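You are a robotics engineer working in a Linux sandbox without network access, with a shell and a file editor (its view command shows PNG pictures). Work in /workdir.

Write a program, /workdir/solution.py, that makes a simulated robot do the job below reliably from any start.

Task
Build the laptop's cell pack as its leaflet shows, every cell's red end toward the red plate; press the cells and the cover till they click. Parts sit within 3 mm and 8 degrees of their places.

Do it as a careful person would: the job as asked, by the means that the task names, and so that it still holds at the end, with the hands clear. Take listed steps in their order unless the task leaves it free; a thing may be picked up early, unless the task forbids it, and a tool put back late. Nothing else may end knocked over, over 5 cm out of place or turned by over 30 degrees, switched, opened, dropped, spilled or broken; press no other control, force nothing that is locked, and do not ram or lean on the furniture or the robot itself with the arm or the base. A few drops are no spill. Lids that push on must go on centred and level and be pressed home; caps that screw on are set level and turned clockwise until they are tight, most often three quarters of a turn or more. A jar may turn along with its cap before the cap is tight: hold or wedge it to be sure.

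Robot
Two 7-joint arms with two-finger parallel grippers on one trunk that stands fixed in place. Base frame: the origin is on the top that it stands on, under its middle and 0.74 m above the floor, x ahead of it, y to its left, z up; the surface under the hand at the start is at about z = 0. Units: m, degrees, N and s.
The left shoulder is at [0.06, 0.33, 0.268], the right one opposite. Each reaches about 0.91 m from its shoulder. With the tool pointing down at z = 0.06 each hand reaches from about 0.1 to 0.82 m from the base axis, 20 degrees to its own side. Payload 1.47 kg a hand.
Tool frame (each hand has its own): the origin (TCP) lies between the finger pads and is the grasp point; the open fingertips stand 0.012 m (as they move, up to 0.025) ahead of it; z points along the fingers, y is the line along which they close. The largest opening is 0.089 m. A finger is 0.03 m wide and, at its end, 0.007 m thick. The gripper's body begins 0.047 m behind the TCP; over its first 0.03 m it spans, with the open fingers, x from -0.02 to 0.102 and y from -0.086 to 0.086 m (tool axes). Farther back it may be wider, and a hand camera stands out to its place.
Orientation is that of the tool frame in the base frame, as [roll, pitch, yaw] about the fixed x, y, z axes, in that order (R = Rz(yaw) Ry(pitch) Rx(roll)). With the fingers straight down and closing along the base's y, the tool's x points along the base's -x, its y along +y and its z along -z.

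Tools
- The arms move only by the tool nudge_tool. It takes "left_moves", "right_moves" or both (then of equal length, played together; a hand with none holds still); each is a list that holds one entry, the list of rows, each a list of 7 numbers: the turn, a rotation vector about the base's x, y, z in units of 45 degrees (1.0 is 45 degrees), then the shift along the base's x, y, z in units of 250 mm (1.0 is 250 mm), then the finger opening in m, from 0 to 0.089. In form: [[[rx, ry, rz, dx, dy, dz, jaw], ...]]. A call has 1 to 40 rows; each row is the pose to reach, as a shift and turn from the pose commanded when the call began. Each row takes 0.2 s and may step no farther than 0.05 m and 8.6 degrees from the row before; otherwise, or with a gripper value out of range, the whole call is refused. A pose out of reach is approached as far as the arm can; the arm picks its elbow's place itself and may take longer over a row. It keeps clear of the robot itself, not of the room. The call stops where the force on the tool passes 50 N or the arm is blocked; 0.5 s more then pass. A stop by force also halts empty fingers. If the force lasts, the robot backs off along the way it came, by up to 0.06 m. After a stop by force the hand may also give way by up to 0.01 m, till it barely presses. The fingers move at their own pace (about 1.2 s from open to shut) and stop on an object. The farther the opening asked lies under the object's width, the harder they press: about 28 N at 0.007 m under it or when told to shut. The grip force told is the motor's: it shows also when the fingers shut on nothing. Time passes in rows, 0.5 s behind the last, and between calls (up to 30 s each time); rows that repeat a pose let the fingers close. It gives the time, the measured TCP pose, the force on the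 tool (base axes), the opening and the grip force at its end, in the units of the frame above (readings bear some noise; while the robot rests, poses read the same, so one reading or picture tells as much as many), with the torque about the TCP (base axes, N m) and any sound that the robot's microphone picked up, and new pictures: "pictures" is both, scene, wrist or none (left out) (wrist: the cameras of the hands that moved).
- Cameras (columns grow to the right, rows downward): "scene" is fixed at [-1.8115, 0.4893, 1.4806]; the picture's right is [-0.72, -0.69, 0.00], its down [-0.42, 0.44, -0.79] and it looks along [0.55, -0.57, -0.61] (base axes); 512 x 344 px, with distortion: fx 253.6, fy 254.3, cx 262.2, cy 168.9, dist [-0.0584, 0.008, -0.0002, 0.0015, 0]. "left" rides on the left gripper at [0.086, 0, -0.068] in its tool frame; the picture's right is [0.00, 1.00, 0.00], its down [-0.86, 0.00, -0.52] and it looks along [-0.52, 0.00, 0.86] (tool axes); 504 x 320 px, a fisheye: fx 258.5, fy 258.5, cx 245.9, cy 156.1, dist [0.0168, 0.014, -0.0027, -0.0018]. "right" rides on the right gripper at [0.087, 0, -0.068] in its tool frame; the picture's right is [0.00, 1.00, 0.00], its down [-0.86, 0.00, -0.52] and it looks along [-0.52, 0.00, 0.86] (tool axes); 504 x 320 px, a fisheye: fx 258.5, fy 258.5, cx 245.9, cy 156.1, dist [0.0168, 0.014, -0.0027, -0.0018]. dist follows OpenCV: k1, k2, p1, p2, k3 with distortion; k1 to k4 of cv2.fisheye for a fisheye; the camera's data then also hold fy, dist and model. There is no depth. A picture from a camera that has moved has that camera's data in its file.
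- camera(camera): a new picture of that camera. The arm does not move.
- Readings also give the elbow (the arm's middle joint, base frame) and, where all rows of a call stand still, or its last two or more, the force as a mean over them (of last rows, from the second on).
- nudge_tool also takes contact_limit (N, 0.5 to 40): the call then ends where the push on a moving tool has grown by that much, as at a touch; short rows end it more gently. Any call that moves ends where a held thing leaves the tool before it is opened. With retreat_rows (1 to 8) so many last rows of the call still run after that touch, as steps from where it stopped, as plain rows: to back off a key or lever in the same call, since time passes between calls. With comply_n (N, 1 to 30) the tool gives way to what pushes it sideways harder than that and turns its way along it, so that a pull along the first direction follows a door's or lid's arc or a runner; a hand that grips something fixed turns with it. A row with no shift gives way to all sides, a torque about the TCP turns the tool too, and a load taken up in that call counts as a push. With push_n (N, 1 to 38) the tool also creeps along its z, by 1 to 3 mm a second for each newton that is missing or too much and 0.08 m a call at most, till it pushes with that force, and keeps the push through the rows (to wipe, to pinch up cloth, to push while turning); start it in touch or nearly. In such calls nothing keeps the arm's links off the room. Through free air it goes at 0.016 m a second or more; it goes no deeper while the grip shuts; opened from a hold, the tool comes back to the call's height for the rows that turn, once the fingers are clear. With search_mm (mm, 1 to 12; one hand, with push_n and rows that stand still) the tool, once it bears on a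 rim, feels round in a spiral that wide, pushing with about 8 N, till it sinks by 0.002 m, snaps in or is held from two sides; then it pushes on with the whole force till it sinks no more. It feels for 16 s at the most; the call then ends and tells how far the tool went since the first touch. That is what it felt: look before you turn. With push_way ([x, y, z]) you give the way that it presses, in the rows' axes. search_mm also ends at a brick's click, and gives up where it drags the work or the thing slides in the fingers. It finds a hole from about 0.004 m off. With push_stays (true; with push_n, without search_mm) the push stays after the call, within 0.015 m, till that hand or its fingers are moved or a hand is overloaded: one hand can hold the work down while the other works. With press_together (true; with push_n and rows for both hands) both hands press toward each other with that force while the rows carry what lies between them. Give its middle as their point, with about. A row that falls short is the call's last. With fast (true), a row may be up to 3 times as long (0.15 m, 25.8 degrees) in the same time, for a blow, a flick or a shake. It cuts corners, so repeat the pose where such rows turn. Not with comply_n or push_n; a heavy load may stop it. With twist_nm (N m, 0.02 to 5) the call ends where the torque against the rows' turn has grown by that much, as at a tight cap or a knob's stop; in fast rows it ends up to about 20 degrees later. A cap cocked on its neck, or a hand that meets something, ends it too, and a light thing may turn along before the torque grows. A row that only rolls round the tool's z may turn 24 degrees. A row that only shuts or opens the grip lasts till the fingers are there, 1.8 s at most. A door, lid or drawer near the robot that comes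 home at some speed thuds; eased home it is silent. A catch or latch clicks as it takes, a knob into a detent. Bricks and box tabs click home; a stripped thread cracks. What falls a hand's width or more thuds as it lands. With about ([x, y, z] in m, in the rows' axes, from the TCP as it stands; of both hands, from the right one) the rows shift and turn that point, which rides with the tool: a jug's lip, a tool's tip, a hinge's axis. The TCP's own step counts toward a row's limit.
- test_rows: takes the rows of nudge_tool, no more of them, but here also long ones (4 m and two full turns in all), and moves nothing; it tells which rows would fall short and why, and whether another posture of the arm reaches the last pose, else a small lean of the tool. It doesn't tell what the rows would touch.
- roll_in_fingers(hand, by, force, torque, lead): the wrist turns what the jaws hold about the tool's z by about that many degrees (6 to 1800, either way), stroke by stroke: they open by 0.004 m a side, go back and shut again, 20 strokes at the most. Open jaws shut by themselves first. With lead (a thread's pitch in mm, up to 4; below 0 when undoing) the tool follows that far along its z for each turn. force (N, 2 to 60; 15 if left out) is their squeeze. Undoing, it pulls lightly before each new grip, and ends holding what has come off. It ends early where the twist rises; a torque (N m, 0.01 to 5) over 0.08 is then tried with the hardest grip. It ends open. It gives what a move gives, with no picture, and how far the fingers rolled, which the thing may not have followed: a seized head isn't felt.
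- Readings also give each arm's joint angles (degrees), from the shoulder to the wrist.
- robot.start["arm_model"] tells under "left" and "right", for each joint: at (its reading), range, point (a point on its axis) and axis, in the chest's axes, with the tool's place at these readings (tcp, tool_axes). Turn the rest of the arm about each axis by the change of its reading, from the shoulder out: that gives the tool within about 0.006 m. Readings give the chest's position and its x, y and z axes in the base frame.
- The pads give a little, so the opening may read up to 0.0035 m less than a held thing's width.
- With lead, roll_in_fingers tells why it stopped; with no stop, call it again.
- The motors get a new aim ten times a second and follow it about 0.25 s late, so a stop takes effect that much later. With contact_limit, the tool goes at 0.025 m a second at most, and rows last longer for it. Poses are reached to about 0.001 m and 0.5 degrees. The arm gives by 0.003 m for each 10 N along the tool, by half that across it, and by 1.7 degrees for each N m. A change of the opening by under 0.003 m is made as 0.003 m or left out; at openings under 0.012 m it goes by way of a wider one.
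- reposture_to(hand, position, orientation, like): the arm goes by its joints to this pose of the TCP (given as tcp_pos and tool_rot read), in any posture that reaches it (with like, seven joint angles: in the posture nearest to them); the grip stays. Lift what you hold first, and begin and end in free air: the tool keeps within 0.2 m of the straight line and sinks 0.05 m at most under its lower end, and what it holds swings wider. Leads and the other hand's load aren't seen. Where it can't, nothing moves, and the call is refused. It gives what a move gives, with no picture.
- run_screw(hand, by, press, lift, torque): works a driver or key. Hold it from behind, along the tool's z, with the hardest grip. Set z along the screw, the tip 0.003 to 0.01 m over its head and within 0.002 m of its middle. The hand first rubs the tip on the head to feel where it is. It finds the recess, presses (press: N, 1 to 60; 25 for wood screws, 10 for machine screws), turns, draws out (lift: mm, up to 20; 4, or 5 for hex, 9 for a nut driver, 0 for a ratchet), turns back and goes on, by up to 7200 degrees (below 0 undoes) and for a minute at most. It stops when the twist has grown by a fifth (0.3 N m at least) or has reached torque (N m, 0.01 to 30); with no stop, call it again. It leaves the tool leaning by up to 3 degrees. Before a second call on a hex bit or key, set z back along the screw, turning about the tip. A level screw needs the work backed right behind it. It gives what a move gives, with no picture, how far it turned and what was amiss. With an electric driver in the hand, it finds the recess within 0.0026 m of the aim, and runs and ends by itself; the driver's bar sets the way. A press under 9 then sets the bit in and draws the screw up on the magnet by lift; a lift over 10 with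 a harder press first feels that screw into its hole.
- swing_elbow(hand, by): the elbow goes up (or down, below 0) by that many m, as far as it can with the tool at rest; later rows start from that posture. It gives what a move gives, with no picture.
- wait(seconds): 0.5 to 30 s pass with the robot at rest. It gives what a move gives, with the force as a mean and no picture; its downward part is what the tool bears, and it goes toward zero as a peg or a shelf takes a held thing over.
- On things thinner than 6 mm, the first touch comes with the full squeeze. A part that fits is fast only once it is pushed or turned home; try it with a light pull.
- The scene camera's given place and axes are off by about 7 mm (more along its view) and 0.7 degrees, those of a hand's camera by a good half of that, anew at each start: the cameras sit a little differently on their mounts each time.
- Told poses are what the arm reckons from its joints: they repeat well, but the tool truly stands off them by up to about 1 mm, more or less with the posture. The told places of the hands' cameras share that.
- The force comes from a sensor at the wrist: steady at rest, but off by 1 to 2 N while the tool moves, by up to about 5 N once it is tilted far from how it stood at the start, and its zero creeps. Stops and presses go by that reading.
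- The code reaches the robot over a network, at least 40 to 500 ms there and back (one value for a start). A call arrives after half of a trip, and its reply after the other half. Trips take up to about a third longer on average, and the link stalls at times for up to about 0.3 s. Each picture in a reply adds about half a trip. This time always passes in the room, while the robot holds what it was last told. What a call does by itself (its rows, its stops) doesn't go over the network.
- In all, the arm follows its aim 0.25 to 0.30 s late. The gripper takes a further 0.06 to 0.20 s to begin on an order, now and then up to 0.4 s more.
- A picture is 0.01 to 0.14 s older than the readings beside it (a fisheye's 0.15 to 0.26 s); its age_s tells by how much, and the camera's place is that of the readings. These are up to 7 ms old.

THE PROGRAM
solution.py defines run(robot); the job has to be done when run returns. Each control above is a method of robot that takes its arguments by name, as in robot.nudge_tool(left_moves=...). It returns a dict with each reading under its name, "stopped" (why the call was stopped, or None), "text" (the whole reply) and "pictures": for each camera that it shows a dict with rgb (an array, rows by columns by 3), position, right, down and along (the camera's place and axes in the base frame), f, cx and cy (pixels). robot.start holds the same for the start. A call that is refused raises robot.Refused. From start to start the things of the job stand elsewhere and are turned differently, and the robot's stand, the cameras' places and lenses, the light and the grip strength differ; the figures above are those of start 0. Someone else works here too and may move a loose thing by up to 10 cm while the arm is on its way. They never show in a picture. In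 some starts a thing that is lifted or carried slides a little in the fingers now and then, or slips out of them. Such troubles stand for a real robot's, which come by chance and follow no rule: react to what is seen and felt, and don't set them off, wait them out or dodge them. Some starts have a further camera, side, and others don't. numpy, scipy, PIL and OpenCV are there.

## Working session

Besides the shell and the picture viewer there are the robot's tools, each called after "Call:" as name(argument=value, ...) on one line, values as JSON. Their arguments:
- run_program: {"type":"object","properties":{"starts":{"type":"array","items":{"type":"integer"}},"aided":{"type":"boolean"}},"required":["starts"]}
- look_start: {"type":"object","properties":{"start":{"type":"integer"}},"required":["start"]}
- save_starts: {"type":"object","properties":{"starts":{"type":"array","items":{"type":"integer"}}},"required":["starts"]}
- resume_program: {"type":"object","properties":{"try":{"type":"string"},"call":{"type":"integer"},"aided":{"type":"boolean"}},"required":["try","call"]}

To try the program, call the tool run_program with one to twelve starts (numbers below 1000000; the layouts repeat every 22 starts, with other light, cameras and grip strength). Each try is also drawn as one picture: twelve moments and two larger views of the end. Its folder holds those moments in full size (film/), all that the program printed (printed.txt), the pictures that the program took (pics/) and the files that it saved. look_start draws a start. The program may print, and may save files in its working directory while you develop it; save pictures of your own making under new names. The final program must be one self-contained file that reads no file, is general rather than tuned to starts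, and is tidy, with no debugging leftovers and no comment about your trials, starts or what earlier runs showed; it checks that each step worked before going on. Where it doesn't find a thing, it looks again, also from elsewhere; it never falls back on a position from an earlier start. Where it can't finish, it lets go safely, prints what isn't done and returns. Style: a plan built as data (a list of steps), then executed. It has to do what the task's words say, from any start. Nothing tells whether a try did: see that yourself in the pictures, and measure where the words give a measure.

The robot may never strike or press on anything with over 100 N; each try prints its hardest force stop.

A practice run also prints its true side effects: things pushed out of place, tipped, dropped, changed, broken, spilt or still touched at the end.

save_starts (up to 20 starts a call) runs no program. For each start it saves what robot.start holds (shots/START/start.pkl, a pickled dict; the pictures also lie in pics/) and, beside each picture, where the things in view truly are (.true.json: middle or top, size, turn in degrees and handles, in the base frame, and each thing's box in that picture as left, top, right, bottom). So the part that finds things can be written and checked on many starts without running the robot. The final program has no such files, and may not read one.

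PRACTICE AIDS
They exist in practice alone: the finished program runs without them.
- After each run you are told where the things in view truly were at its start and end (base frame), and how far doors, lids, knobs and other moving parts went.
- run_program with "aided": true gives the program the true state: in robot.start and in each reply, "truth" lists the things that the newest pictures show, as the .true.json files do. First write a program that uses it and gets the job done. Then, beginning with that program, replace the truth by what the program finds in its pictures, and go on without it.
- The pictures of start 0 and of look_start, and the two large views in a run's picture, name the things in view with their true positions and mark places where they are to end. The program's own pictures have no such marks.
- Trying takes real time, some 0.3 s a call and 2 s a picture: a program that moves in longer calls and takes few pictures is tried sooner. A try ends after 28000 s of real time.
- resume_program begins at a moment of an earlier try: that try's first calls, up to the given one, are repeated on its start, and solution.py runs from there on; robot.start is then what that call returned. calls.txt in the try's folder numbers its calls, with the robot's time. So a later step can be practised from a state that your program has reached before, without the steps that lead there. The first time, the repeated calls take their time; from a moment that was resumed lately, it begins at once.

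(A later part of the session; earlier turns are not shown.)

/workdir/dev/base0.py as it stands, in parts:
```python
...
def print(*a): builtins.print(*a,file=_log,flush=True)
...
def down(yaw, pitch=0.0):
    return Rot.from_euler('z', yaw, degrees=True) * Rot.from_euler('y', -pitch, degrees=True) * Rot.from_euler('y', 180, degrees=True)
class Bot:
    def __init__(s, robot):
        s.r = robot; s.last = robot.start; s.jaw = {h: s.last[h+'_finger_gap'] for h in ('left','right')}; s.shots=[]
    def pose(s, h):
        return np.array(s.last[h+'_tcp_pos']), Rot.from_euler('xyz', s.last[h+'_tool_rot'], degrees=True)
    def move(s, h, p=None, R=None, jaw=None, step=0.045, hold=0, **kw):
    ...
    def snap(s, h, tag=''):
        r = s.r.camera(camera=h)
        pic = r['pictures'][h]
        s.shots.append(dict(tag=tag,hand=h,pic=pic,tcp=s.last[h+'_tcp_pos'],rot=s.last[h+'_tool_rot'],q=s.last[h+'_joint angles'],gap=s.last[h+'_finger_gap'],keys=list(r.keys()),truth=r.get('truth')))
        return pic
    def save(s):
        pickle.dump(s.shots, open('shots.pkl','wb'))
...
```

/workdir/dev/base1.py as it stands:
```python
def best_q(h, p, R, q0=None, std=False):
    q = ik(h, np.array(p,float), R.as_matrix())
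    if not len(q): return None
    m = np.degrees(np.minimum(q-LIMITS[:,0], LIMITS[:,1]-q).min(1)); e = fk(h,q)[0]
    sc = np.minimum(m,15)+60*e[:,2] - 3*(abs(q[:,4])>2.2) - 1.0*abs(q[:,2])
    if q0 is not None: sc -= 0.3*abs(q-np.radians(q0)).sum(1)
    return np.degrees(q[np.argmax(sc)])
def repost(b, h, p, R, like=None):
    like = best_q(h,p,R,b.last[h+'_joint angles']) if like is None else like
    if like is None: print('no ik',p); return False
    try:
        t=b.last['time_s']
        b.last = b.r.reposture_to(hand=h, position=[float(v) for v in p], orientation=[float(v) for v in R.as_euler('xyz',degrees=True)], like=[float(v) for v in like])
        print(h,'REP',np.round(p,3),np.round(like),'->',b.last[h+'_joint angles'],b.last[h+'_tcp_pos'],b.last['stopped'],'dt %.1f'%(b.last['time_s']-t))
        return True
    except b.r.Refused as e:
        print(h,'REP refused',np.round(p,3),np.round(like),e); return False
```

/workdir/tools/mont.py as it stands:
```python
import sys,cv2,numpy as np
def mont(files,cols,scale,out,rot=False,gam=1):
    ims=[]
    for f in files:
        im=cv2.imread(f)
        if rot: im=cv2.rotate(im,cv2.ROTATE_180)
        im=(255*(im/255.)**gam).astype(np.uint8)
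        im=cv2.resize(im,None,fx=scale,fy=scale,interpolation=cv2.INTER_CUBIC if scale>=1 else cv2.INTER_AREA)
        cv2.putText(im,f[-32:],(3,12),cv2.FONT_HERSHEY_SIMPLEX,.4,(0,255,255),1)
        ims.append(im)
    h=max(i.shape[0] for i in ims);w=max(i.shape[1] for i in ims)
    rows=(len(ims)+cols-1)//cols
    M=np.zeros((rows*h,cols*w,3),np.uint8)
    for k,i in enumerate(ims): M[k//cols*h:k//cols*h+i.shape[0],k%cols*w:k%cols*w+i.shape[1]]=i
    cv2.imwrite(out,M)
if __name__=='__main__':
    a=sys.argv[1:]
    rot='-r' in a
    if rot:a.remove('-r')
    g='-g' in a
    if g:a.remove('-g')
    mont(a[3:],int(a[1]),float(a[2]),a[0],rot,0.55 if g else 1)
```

View /workdir/tmp/m.png

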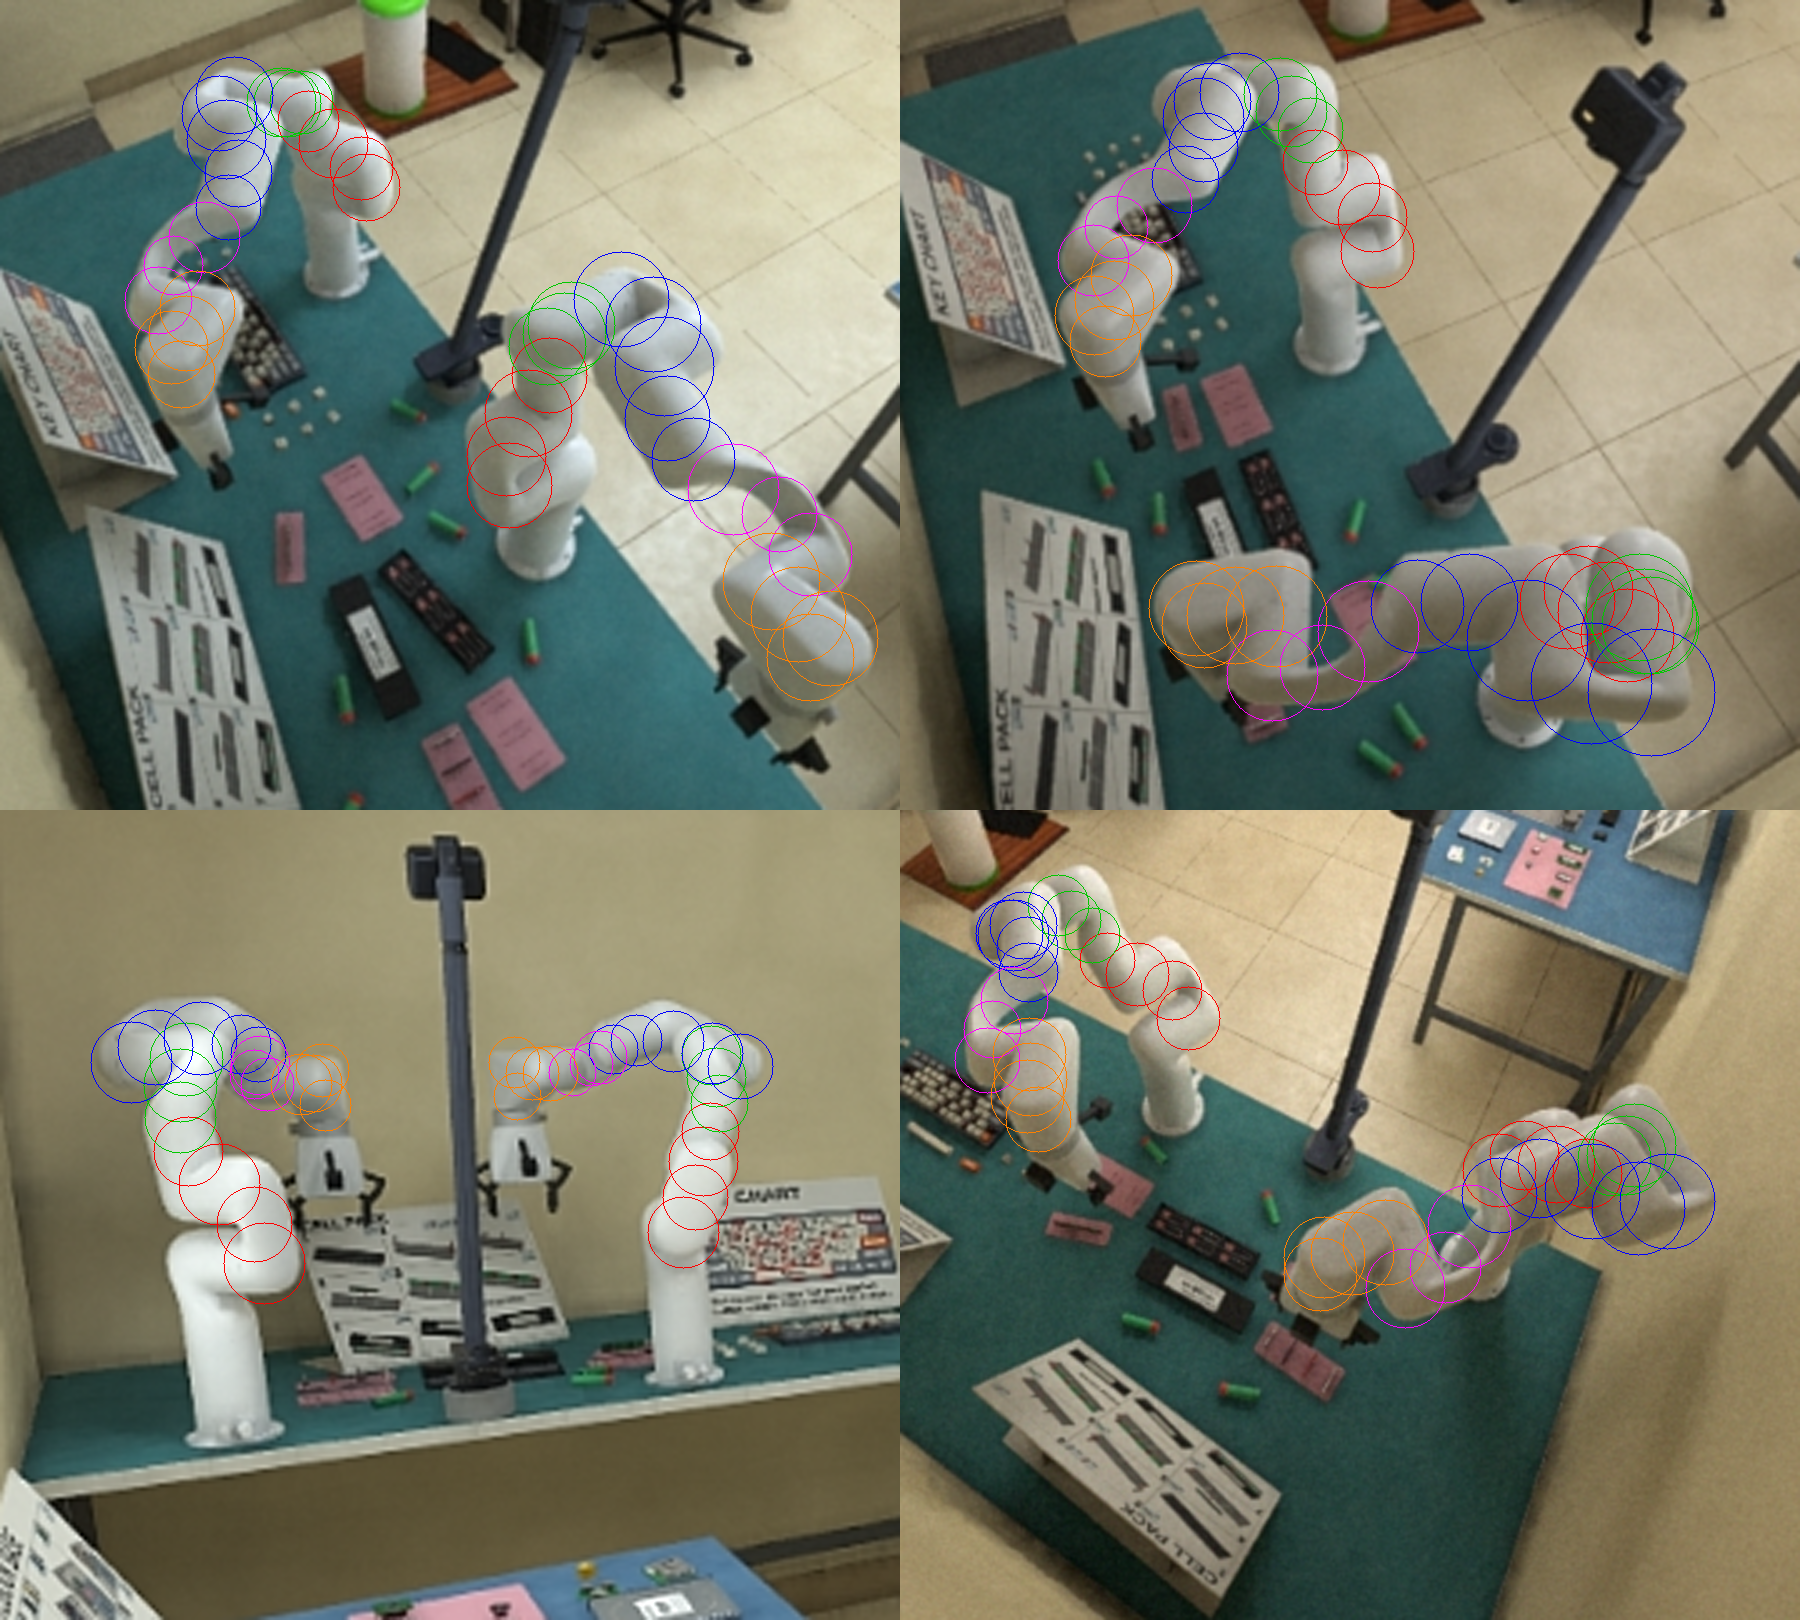

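```bash
cd /workdir && python3 - <<'E'
import pickle,numpy as np
np.set_printoptions(precision=2,suppress=True,linewidth=150)
v,HE=pickle.load(open('tmp/views.pkl','rb'))
for k in HE: print(k,HE[k])
for t in sorted(pickle.load(open('tmp/truth17.pkl','rb')),key=lambda t:t['name']): print(t['name'],t['centre'],t['yaw'])
E
cat runs/007_start19/calls.txt | head -5; cat runs/007_start19/printed.txt | tail -5
```

```text
(11, 'left') [ 0.2  -0.25 -1.7  -0.23  0.02 -0.09  0.35  0.79 -0.44]
(11, 'right') [ 1.1   4.62 -2.1   0.25  0.05 -0.36  0.11  0.79 -0.42]
(17, 'left') [-0.78 -0.78  1.   -0.06  0.51 -0.05 -0.08 -0.1   0.33]
(17, 'right') [ 0.95 -2.89 -1.86 -0.67 -0.22 -0.44 -0.08  0.17  0.36]
(19, 'left') [ 2.77  0.59 -2.51 -0.29  0.27  0.11 -1.06  0.02  0.12]
(19, 'right') [ 5.21  5.08 -3.1  -0.17 -0.28  0.18 -0.61 -0.15  0.03]
battery cover [0.363, -0.086, 0.01] -91.0
battery leaflet [0.632, 0.032, 0.133] -101.0
black contact plate [0.402, 0.12, 0.014] -94.0
green guard board [0.351, -0.308, 0.014] -96.0
green lithium cell [0.225, 0.291, 0.009] 100.0
green lithium cell [0.281, 0.311, 0.009] 120.0
green lithium cell [0.154, 0.094, 0.013] 172.0
green lithium cell [0.442, -0.16, 0.009] 74.0
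green lithium cell [0.162, -0.015, 0.009] 48.0
green lithium cell [0.506, -0.256, 0.009] 93.0
lower battery shell [0.269, -0.082, 0.006] -92.0
pink board rack [0.351, -0.308, 0.006] -96.0
pink plate rack [0.404, 0.14, 0.006] -94.0
red contact plate [0.405, 0.16, 0.014] -94.0
white contact plate [0.408, 0.2, 0.014] -94.0
white contact plate [0.4, 0.08, 0.014] -94.0
1 2.0 s nudge_tool
2 8.8 s reposture_to
3 9.8 s nudge_tool
4 10.8 s nudge_tool
5 11.8 s nudge_tool
```

```bash
cd /workdir && cat > dev/exp_common.py <<'E'
def Rz(d): return Rot.from_euler('z',d,degrees=True)
SH=np.array([0.26892,-0.082,0]); SY=-91.65
def sh(x,y,z): return SH+Rz(SY).apply([x*1e-3,y*1e-3,z*1e-3])
TIP=0.0245
def fine(b,h,p,R,n=2):
    for k in range(n):
        b.move(h,p,R,hold=1)
        q,Q=b.pose(h)
        if np.linalg.norm(q-p)<.0004: break
def touch(b,h,dz,lim=3,step=.002):
    p,R=b.pose(h)
    r=b.move(h,p+[0,0,-dz],R,step=step,contact_limit=lim)
    print('   touch z',r[h+'_tcp_pos'],r[h+'_force'],r[h+'_moment'],r['stopped']); print('   TEXT',r['text'][:200].replace('\n',' | '))
    return r
def grip(b,h,j):
    r=b.move(h,jaw=j,hold=0) if False else None
    b.jaw[h]=j
    b.last=r=b.r.nudge_tool(**{h+'_moves':[[[0,0,0,0,0,0,j]]]})
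    print('   grip',j,'->',r[h+'_finger_gap'],r[h+'_grasp_force'],r[h+'_force'],r['time_s'])
def tr(b,h,name=''):
    b.snap(h)
    for t in b.shots[-1]['truth']:
        if any(n in t['name'] for n in name.split(',')): print('      T',t['name'],t['centre'],t['yaw'],t['tilt'])
E
cat > dev/exp1.py <<'E'
def run(robot):
    b=Bot(robot); h='left'
    b.move('right',[.35,-.40,.3],down(0))
    jobs=[((0.405,0.16),103.5),((0.402,0.12),-103.5),((0.40,0.08),34.5),((0.408,0.20),-34.5)]
    for (x,y),sx in jobs:
        R=down(-4)
        repost(b,h,[x,y,.12],R)
        grip(b,h,.018)
        b.move(h,[x,y,.06],R); tr(b,h,'plate')
        fine(b,h,np.array([x,y,.0165+TIP]),R)
        grip(b,h,0.0)
        b.move(h,[x,y,.06],R,step=.01)
        b.move(h,[x,y,.10],R); tr(b,h,'plate')
        R=down(SY+90)
        b.move(h,sh(sx,-2,100),R)
        b.move(h,sh(sx,-2,60),R);  tr(b,h,'plate,shell')
        fine(b,h,sh(sx,-2,51),R); tr(b,h,'plate,shell')
        touch(b,h,.018); tr(b,h,'plate,shell')
        grip(b,h,.013)
        b.move(h,sh(sx,-2,80),R); tr(b,h,'plate,shell')
    b.save()
E
cat dev/base0.py dev/kin0.py dev/base1.py dev/exp_common.py dev/exp1.py > solution.py
```

```text
(no output)
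```

Call:
run_program(starts=[17], aided=true)

```text
start 17: the program ran to its end; ended at 92 s after 83 calls; force stops 0; side effects: none; picture: runs/009_start17/film.png
truly, at the start (base frame, m): lower battery shell middle [0.269, -0.082, 0.006], turned -92.0 degrees; black contact plate middle [0.402, 0.12, 0.014], turned -94.0 degrees; white contact plate middle [0.408, 0.2, 0.014], turned -94.0 degrees; white contact plate middle [0.4, 0.08, 0.014], turned -94.0 degrees; red contact plate middle [0.405, 0.16, 0.014], turned -94.0 degrees; green guard board middle [0.351, -0.308, 0.014], turned -96.0 degrees; green lithium cell middle [0.225, 0.291, 0.009], turned 100.0 degrees; green lithium cell middle [0.281, 0.311, 0.009], turned 120.0 degrees; green lithium cell middle [0.154, 0.094, 0.013], turned 172.0 degrees; green lithium cell middle [0.442, -0.16, 0.009], turned 74.0 degrees; green lithium cell middle [0.162, -0.015, 0.009], turned 48.0 degrees; green lithium cell middle [0.506, -0.256, 0.009], turned 93.0 degrees; battery cover middle [0.363, -0.086, 0.01], turned -91.0 degrees; pink plate rack middle [0.404, 0.14, 0.006], turned -94.0 degrees; battery leaflet middle [0.632, 0.032, 0.133], turned -101.0 degrees; pink board rack middle [0.351, -0.308, 0.006], turned -96.0 degrees
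truly, at the end (base frame, m): lower battery shell middle [0.269, -0.082, 0.006], turned -92.0 degrees; black contact plate middle [0.27, 0.022, 0.011], turned -92.0 degrees; white contact plate middle [0.268, -0.047, 0.011], turned -92.0 degrees; white contact plate middle [0.267, -0.116, 0.011], turned -91.0 degrees; red contact plate middle [0.265, -0.185, 0.011], turned -92.0 degrees; green guard board middle [0.351, -0.308, 0.014], turned -96.0 degrees; green lithium cell middle [0.225, 0.291, 0.009], turned 100.0 degrees; green lithium cell middle [0.281, 0.311, 0.009], turned 120.0 degrees; green lithium cell middle [0.154, 0.094, 0.013], turned 172.0 degrees; green lithium cell middle [0.442, -0.16, 0.009], turned 74.0 degrees; green lithium cell middle [0.162, -0.015, 0.009], turned 48.0 degrees; green lithium cell middle [0.506, -0.256, 0.009], turned 93.0 degrees; battery cover middle [0.363, -0.086, 0.01], turned -91.0 degrees; pink cell rest middle [0.209, 0.143, 0.004], turned -89.0 degrees; pink plate rack middle [0.404, 0.14, 0.006], turned -94.0 degrees; pink cell rest middle [0.258, -0.29, 0.004], turned -90.0 degrees
```

```bash
cd /workdir && cut -c1-230 runs/009_start17/log.txt | sed 's/J \[[^]]*\]//' | head -75; ls runs/009_start17/pics | grep png | tr '\n' ' '
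```

```text
right -> [ 0.35 -0.4   0.3 ] err [0.6 0.4 0.6] 0.1  F [0.0, 0.0, 0.0] gap 0.0889 None
left REP [0.405 0.16  0.12 ] [  24.   -7.    2.  144.    0.   43. -158.] -> [24.8, -6.4, 1.6, 143.7, 0.0, 42.9, -157.6] [0.4049, 0.1598, 0.1193] None dt 1.5
   grip 0.018 -> 0.0178 0.0 [-0.1, 0.0, -0.4] 5.9
left -> [0.405 0.16  0.06 ] err [ 0.1  0.  -0.2] 0.3  F [0.1, -0.1, 0.0] gap 0.0178 None
      T black contact plate [0.402, 0.12, 0.014] -94.0 0
      T white contact plate [0.408, 0.2, 0.014] -94.0 0
      T white contact plate [0.4, 0.08, 0.014] -94.0 0
      T red contact plate [0.405, 0.16, 0.014] -94.0 0
      T pink plate rack [0.404, 0.14, 0.006] -94.0 0
left -> [0.405 0.16  0.041] err [-0.3  0.2 -0.3] 0.5  F [0.0, 0.3, -0.4] gap 0.0178 None
left -> [0.405 0.16  0.041] err [ 0.3 -0.2  0.2] 0.3  F [0.0, -0.3, -0.1] gap 0.0178 None
   grip 0.0 -> 0.0032 25.2 [0.1, -0.1, -0.2] 11.1
left -> [0.405 0.16  0.06 ] err [-0.3 -0.1  0.5] 0.2  F [0.0, 0.0, -0.2] gap 0.0032 None
left -> [0.405 0.16  0.1  ] err [ 0.3  0.5 -0.3] 0.3  F [-0.2, -0.1, -0.2] gap 0.0032 None
      T black contact plate [0.402, 0.12, 0.014] -94.0 0
      T white contact plate [0.408, 0.2, 0.014] -94.0 0
      T white contact plate [0.4, 0.08, 0.014] -94.0 0
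      T red contact plate [0.405, 0.16, 0.073] -94.0 2
      T pink plate rack [0.404, 0.14, 0.006] -94.0 0
left -> [ 0.2639 -0.1854  0.1   ] err [-0.  -0.7 -0.2] 0.3  F [0.0, -0.1, -0.3] gap 0.0032 None
left -> [ 0.2639 -0.1854  0.06  ] err [-0.3  0.2  0.1] 0.3  F [0.0, -0.1, -0.3] gap 0.0032 None
      T lower battery shell [0.269, -0.082, 0.006] -92.0 0
      T black contact plate [0.402, 0.12, 0.014] -94.0 0
      T white contact plate [0.408, 0.2, 0.014] -94.0 0
      T white contact plate [0.4, 0.08, 0.014] -94.0 0
      T red contact plate [0.264, -0.185, 0.033] -92.0 1
left -> [ 0.2639 -0.1854  0.051 ] err [-0.   0.3  0.4] 0.5  F [-0.1, -0.1, -0.1] gap 0.0032 None
left -> [ 0.2639 -0.1854  0.051 ] err [ 0.5 -0.4 -0.1] 0.6  F [-0.1, -0.3, -0.4] gap 0.0028 None
      T lower battery shell [0.269, -0.082, 0.006] -92.0 0
      T black contact plate [0.402, 0.12, 0.014] -94.0 0
      T white contact plate [0.408, 0.2, 0.014] -94.0 0
      T white contact plate [0.4, 0.08, 0.014] -94.0 0
      T red contact plate [0.264, -0.185, 0.023] -92.0 1
left -> [ 0.2644 -0.1858  0.0329] err [0.3 0.  5.8] 0.1  F [0.1, -0.1, 0.3] gap 0.0028 stopped in row 8 (left hand): the force on the tool changed by as much as was asked; the comman
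   touch z [0.2647, -0.1858, 0.0387] [0.1, -0.1, 0.3] [-0.01, -0.01, -0.01] stopped in row 8 (left hand): the force on the tool changed by as much as was asked; the commanded pose now lies on the row's line, as far along as the to
   TEXT time_s: 22.3 | left_tcp_pos: [0.2647, -0.1858, 0.0387] | left_tool_rot: [179.8, -0.4, 178.2] | left_force: [0.1, -0.1, 0.3] | left_moment: [-0.01, -0.01, -0.01] | left_finger_gap: 0.0028 | left_grasp_force: 25.5 | 
      T lower battery shell [0.269, -0.082, 0.006] -92.0 0
      T black contact plate [0.402, 0.12, 0.014] -94.0 0
      T white contact plate [0.408, 0.2, 0.014] -94.0 0
      T white contact plate [0.4, 0.08, 0.014] -94.0 0
      T red contact plate [0.265, -0.185, 0.011] -92.0 1
   grip 0.013 -> 0.0129 0.0 [0.0, 0.1, -0.3] 23.9
left -> [ 0.2639 -0.1854  0.08  ] err [-0.6  1.1 -0.3] 0.3  F [-0.3, -0.1, -0.4] gap 0.0129 None
      T lower battery shell [0.269, -0.082, 0.006] -92.0 0
      T black contact plate [0.402, 0.12, 0.014] -94.0 0
      T white contact plate [0.408, 0.2, 0.014] -94.0 0
      T white contact plate [0.4, 0.08, 0.014] -94.0 0
      T red contact plate [0.264, -0.186, 0.011] -92.0 0
left REP [0.402 0.12  0.12 ] [  38.   -4.   -7.  140.   -1.   43. -152.] -> [33.9, -3.3, -2.1, 140.0, -0.4, 43.4, -151.9] [0.4019, 0.1184, 0.1202] None dt 2.9
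   grip 0.018 -> 0.0178 0.1 [0.0, 0.1, -0.3] 29.7
left -> [0.402 0.12  0.06 ] err [ 0.1 -0.3  0.3] 0.2  F [0.1, -0.4, 0.0] gap 0.0178 None
      T black contact plate [0.402, 0.12, 0.014] -94.0 0
      T white contact plate [0.408, 0.2, 0.014] -94.0 0
      T white contact plate [0.4, 0.08, 0.014] -94.0 0
      T red contact plate [0.264, -0.186, 0.011] -92.0 0
      T pink plate rack [0.404, 0.14, 0.006] -94.0 0
left -> [0.402 0.12  0.041] err [-0.8  0.8  0. ] 0.1  F [-0.1, -0.1, -0.2] gap 0.0178 None
left -> [0.402 0.12  0.041] err [ 0.5 -0.3 -0.1] 0.1  F [-0.4, 0.1, 0.0] gap 0.0178 None
   grip 0.0 -> 0.0028 25.2 [-0.2, 0.0, -0.1] 34.9
left -> [0.402 0.12  0.06 ] err [ 0.4  0.  -0.1] 0.2  F [-0.1, -0.1, -0.2] gap 0.0028 None
left -> [0.402 0.12  0.1  ] err [-0.2 -0.3  0.6] 0.5  F [0.2, -0.3, -0.6] gap 0.0028 None
      T black contact plate [0.402, 0.12, 0.073] -94.0 1
      T white contact plate [0.408, 0.2, 0.014] -94.0 0
      T white contact plate [0.4, 0.08, 0.014] -94.0 0
      T red contact plate [0.264, -0.186, 0.011] -92.0 0
      T pink plate rack [0.404, 0.14, 0.006] -94.0 0
left -> [0.2699 0.0215 0.1   ] err [-0.3  0.1 -0.4] 0.5  F [0.0, -0.1, -0.3] gap 0.0028 None
left -> [0.2699 0.0215 0.06  ] err [-0.2  0.1 -0.3] 0.5  F [-0.1, -0.3, 0.1] gap 0.0028 None
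      T lower battery shell [0.269, -0.082, 0.006] -92.0 0
      T black contact plate [0.27, 0.022, 0.033] -91.0 0
      T white contact plate [0.408, 0.2, 0.014] -94.0 0
      T white contact plate [0.4, 0.08, 0.014] -94.0 0
      T red contact plate [0.264, -0.186, 0.011] -92.0 0
      T pink plate rack [0.404, 0.14, 0.006] -94.0 0
left -> [0.2699 0.0215 0.051 ] err [ 0.1  0.3 -0. ] 0.2  F [0.0, -0.2, -0.3] gap 0.0028 None
000_left.png 000_right.png 000_scene.png 000_side.png 006_left.png 013_left.png 017_left.png 020_left.png 023_left.png 026_left.png 031_left.png 038_left.png 042_left.png 044_left.png 047_left.png 050_left.png 055_left.png 062_left.png 066_left.png 069_left.png 072_left.png 075_left.png 080_left.png 087_left.png 091_left.png 093_left.png 096_left.png 099_left.png 
```

```bash
cd /workdir && python3 tools/mont.py -g -r tmp/m.png 3 1.25 runs/009_start17/pics/0{06,13,20,26,31,38,44,50,69,99}_left.png; grep -E "touch z" runs/009_start17/log.txt | cut -c1-100
cat > dev/exp2.py <<'E'
def press(b,h,p,R,N=30):
    grip(b,h,0.0)
    b.move(h,p+[0,0,.01],R); fine(b,h,p,R)
    r=touch(b,h,.02,lim=3)
    for k in range(12):
        r=b.move(h,b.pose(h)[0]+[0,0,-.001],R,hold=2)
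        print('      z',r[h+'_tcp_pos'][2],r[h+'_force'],[k for k in r if 'sound' in k], [l for l in r['text'].split('\n') if 'click' in l or 'sound' in l or 'heard' in l])
        if r[h+'_force'][2]>N: break
    b.move(h,p+[0,0,.03],R)
def run(robot):
    b=Bot(robot); h='right'
    b.move('left',[.3,.25,.25],down(0))
    x,y=0.351,-0.308; R=down(-96+180)
    repost(b,h,[x,y,.12],R)
    grip(b,h,.02)
    b.move(h,[x,y,.06],R); tr(b,h,'board')
    fine(b,h,np.array([x,y,.0175+TIP]),R)
    grip(b,h,0.0)
    b.move(h,[x,y,.06],R,step=.01)
    b.move(h,[x,y,.10],R); tr(b,h,'board')
    R=down(SY+180)
    b.move(h,sh(0,23.4,100),R)
    b.move(h,sh(0,23.4,65),R);  tr(b,h,'board,shell')
    fine(b,h,sh(0,23.4,52),R); tr(b,h,'board,shell')
    touch(b,h,.018); tr(b,h,'board,shell')
    grip(b,h,.013)
    b.move(h,sh(0,23.4,80),R); tr(b,h,'board,shell')
    for (x,y,a),(sx,sy) in [((0.506,-0.256,93),(69,9.1)),((0.442,-0.16,74),(0,9.1))]:
        R=down(a)
        b.move(h,[.4,y,.12],R); grip(b,h,.04)
        b.move(h,[x,y,.08],R); tr(b,h,'cell')
        fine(b,h,np.array([x,y,.005+TIP]),R)
        grip(b,h,.008)
        b.move(h,[x,y,.10],R); tr(b,h,'cell')
        b.move(h,[.4,y,.12],R)
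        R=down(SY)
        repost(b,h,sh(sx,sy,110),R)
        b.move(h,sh(sx,sy,70),R); tr(b,h,'cell,shell')
        fine(b,h,sh(sx,sy,52),R); tr(b,h,'cell,shell')
        touch(b,h,.02); tr(b,h,'cell,shell')
        grip(b,h,.022)
        b.move(h,sh(sx,sy,80),R); tr(b,h,'cell,shell,board,plate')
        press(b,h,sh(sx,sy,56),R); tr(b,h,'cell,shell,board,plate')
    b.save()
E
cat dev/base0.py dev/kin0.py dev/base1.py dev/exp_common.py dev/exp2.py > solution.py; tail -2 runs/009_start17/calls.txt
```

```text
   touch z [0.2647, -0.1858, 0.0387] [0.1, -0.1, 0.3] [-0.01, -0.01, -0.01] stopped in row 8 (left h
   touch z [0.2699, 0.0216, 0.0383] [-0.1, -0.2, -0.3] [0.03, -0.02, 0.0] stopped in row 8 (left han
   touch z [0.267, -0.1163, 0.038] [-0.6, -0.2, 0.4] [0.04, -0.06, 0.0] stopped in row 9 (left hand)
   touch z [0.2683, -0.0481, 0.0381] [-0.2, -0.1, 0.3] [0.03, -0.05, 0.0] stopped in row 9 (left han
82 91.5 s nudge_tool
83 91.7 s camera
```

View /workdir/tmp/m.png

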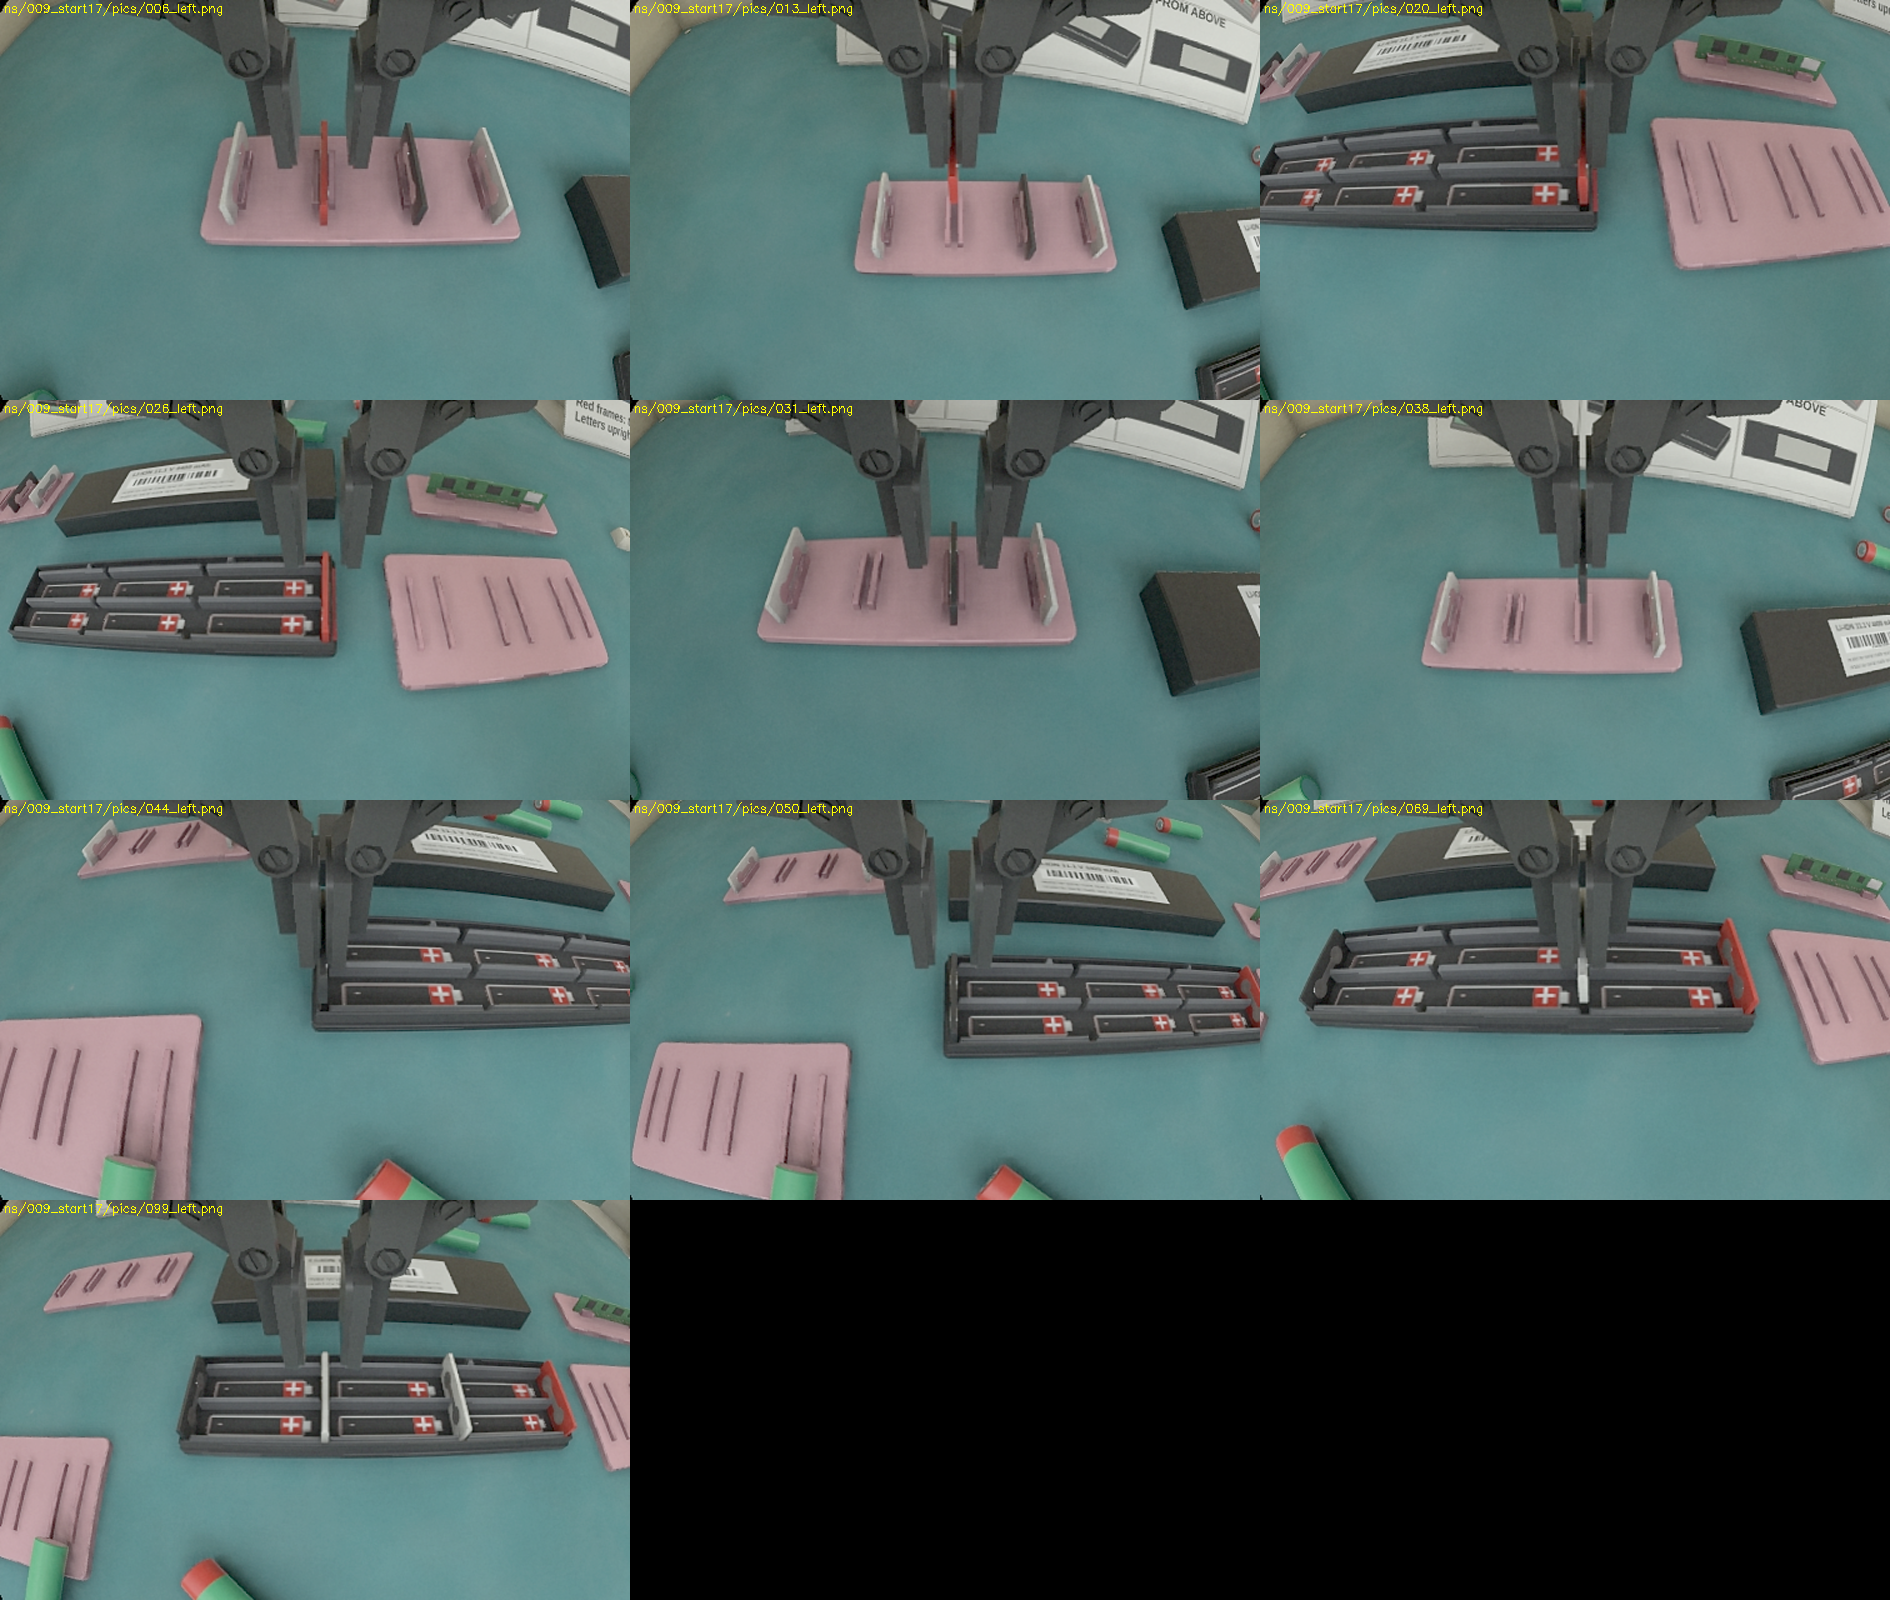

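```bash
cd /workdir && sed -i 's/sh(0,23.4,65)/sh(0,23.4,70)/; s/sh(0,23.4,52)/sh(0,23.4,60)/; s/touch(b,h,.018); tr(b,h,.board/touch(b,h,.026); tr(b,h,'"'"'board/' dev/exp2.py && grep -n "board" dev/exp2.py && cat dev/base0.py dev/kin0.py dev/base1.py dev/exp_common.py dev/exp2.py > solution.py
```

```text
16:    b.move(h,[x,y,.06],R); tr(b,h,'board')
20:    b.move(h,[x,y,.10],R); tr(b,h,'board')
23:    b.move(h,sh(0,23.4,70),R);  tr(b,h,'board,shell')
24:    fine(b,h,sh(0,23.4,60),R); tr(b,h,'board,shell')
25:    touch(b,h,.026); tr(b,h,'board,shell')
27:    b.move(h,sh(0,23.4,80),R); tr(b,h,'board,shell')
42:        b.move(h,sh(sx,sy,80),R); tr(b,h,'cell,shell,board,plate')
43:        press(b,h,sh(sx,sy,56),R); tr(b,h,'cell,shell,board,plate')
```

Call:
resume_program(try="009_start17", call=82, aided=true)

```text
start 17: the program ran to its end; ended at 226 s after 102 calls; force stops 0; side effects: none; picture: runs/010_start17/film.png
truly, at the start (base frame, m): lower battery shell middle [0.269, -0.082, 0.006], turned -92.0 degrees; black contact plate middle [0.402, 0.12, 0.014], turned -94.0 degrees; white contact plate middle [0.408, 0.2, 0.014], turned -94.0 degrees; white contact plate middle [0.4, 0.08, 0.014], turned -94.0 degrees; red contact plate middle [0.405, 0.16, 0.014], turned -94.0 degrees; green guard board middle [0.351, -0.308, 0.014], turned -96.0 degrees; green lithium cell middle [0.225, 0.291, 0.009], turned 100.0 degrees; green lithium cell middle [0.281, 0.311, 0.009], turned 120.0 degrees; green lithium cell middle [0.154, 0.094, 0.013], turned 172.0 degrees; green lithium cell middle [0.442, -0.16, 0.009], turned 74.0 degrees; green lithium cell middle [0.162, -0.015, 0.009], turned 48.0 degrees; green lithium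 cell middle [0.506, -0.256, 0.009], turned 93.0 degrees; battery cover middle [0.363, -0.086, 0.01], turned -91.0 degrees; pink plate rack middle [0.404, 0.14, 0.006], turned -94.0 degrees; battery leaflet middle [0.632, 0.032, 0.133], turned -101.0 degrees; pink board rack middle [0.351, -0.308, 0.006], turned -96.0 degrees
truly, at the end (base frame, m): lower battery shell middle [0.27, -0.081, 0.006], turned -92.0 degrees; black contact plate middle [0.271, 0.023, 0.011], turned -91.0 degrees; white contact plate middle [0.27, -0.047, 0.011], turned -91.0 degrees; white contact plate middle [0.268, -0.115, 0.011], turned -91.0 degrees; red contact plate middle [0.266, -0.184, 0.011], turned -92.0 degrees; green guard board middle [0.294, -0.082, 0.012], turned -92.0 degrees; green lithium cell middle [0.225, 0.291, 0.009], turned 100.0 degrees; green lithium cell middle [0.281, 0.311, 0.009], turned 120.0 degrees; green lithium cell middle [0.154, 0.094, 0.013], turned 172.0 degrees; green lithium cell middle [0.442, -0.16, 0.009], turned 74.0 degrees; green lithium cell middle [0.162, -0.015, 0.009], turned 48.0 degrees; green lithium cell middle [0.278, -0.15, 0.012], turned -92.0 degrees; battery cover middle [0.363, -0.086, 0.01], turned -91.0 degrees; pink cell rest middle [0.258, -0.29, 0.004], turned -90.0 degrees; pink cell rest middle [0.209, 0.143, 0.004], turned -89.0 degrees; pink board rack middle [0.35, -0.308, 0.006], turned -96.0 degrees
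```

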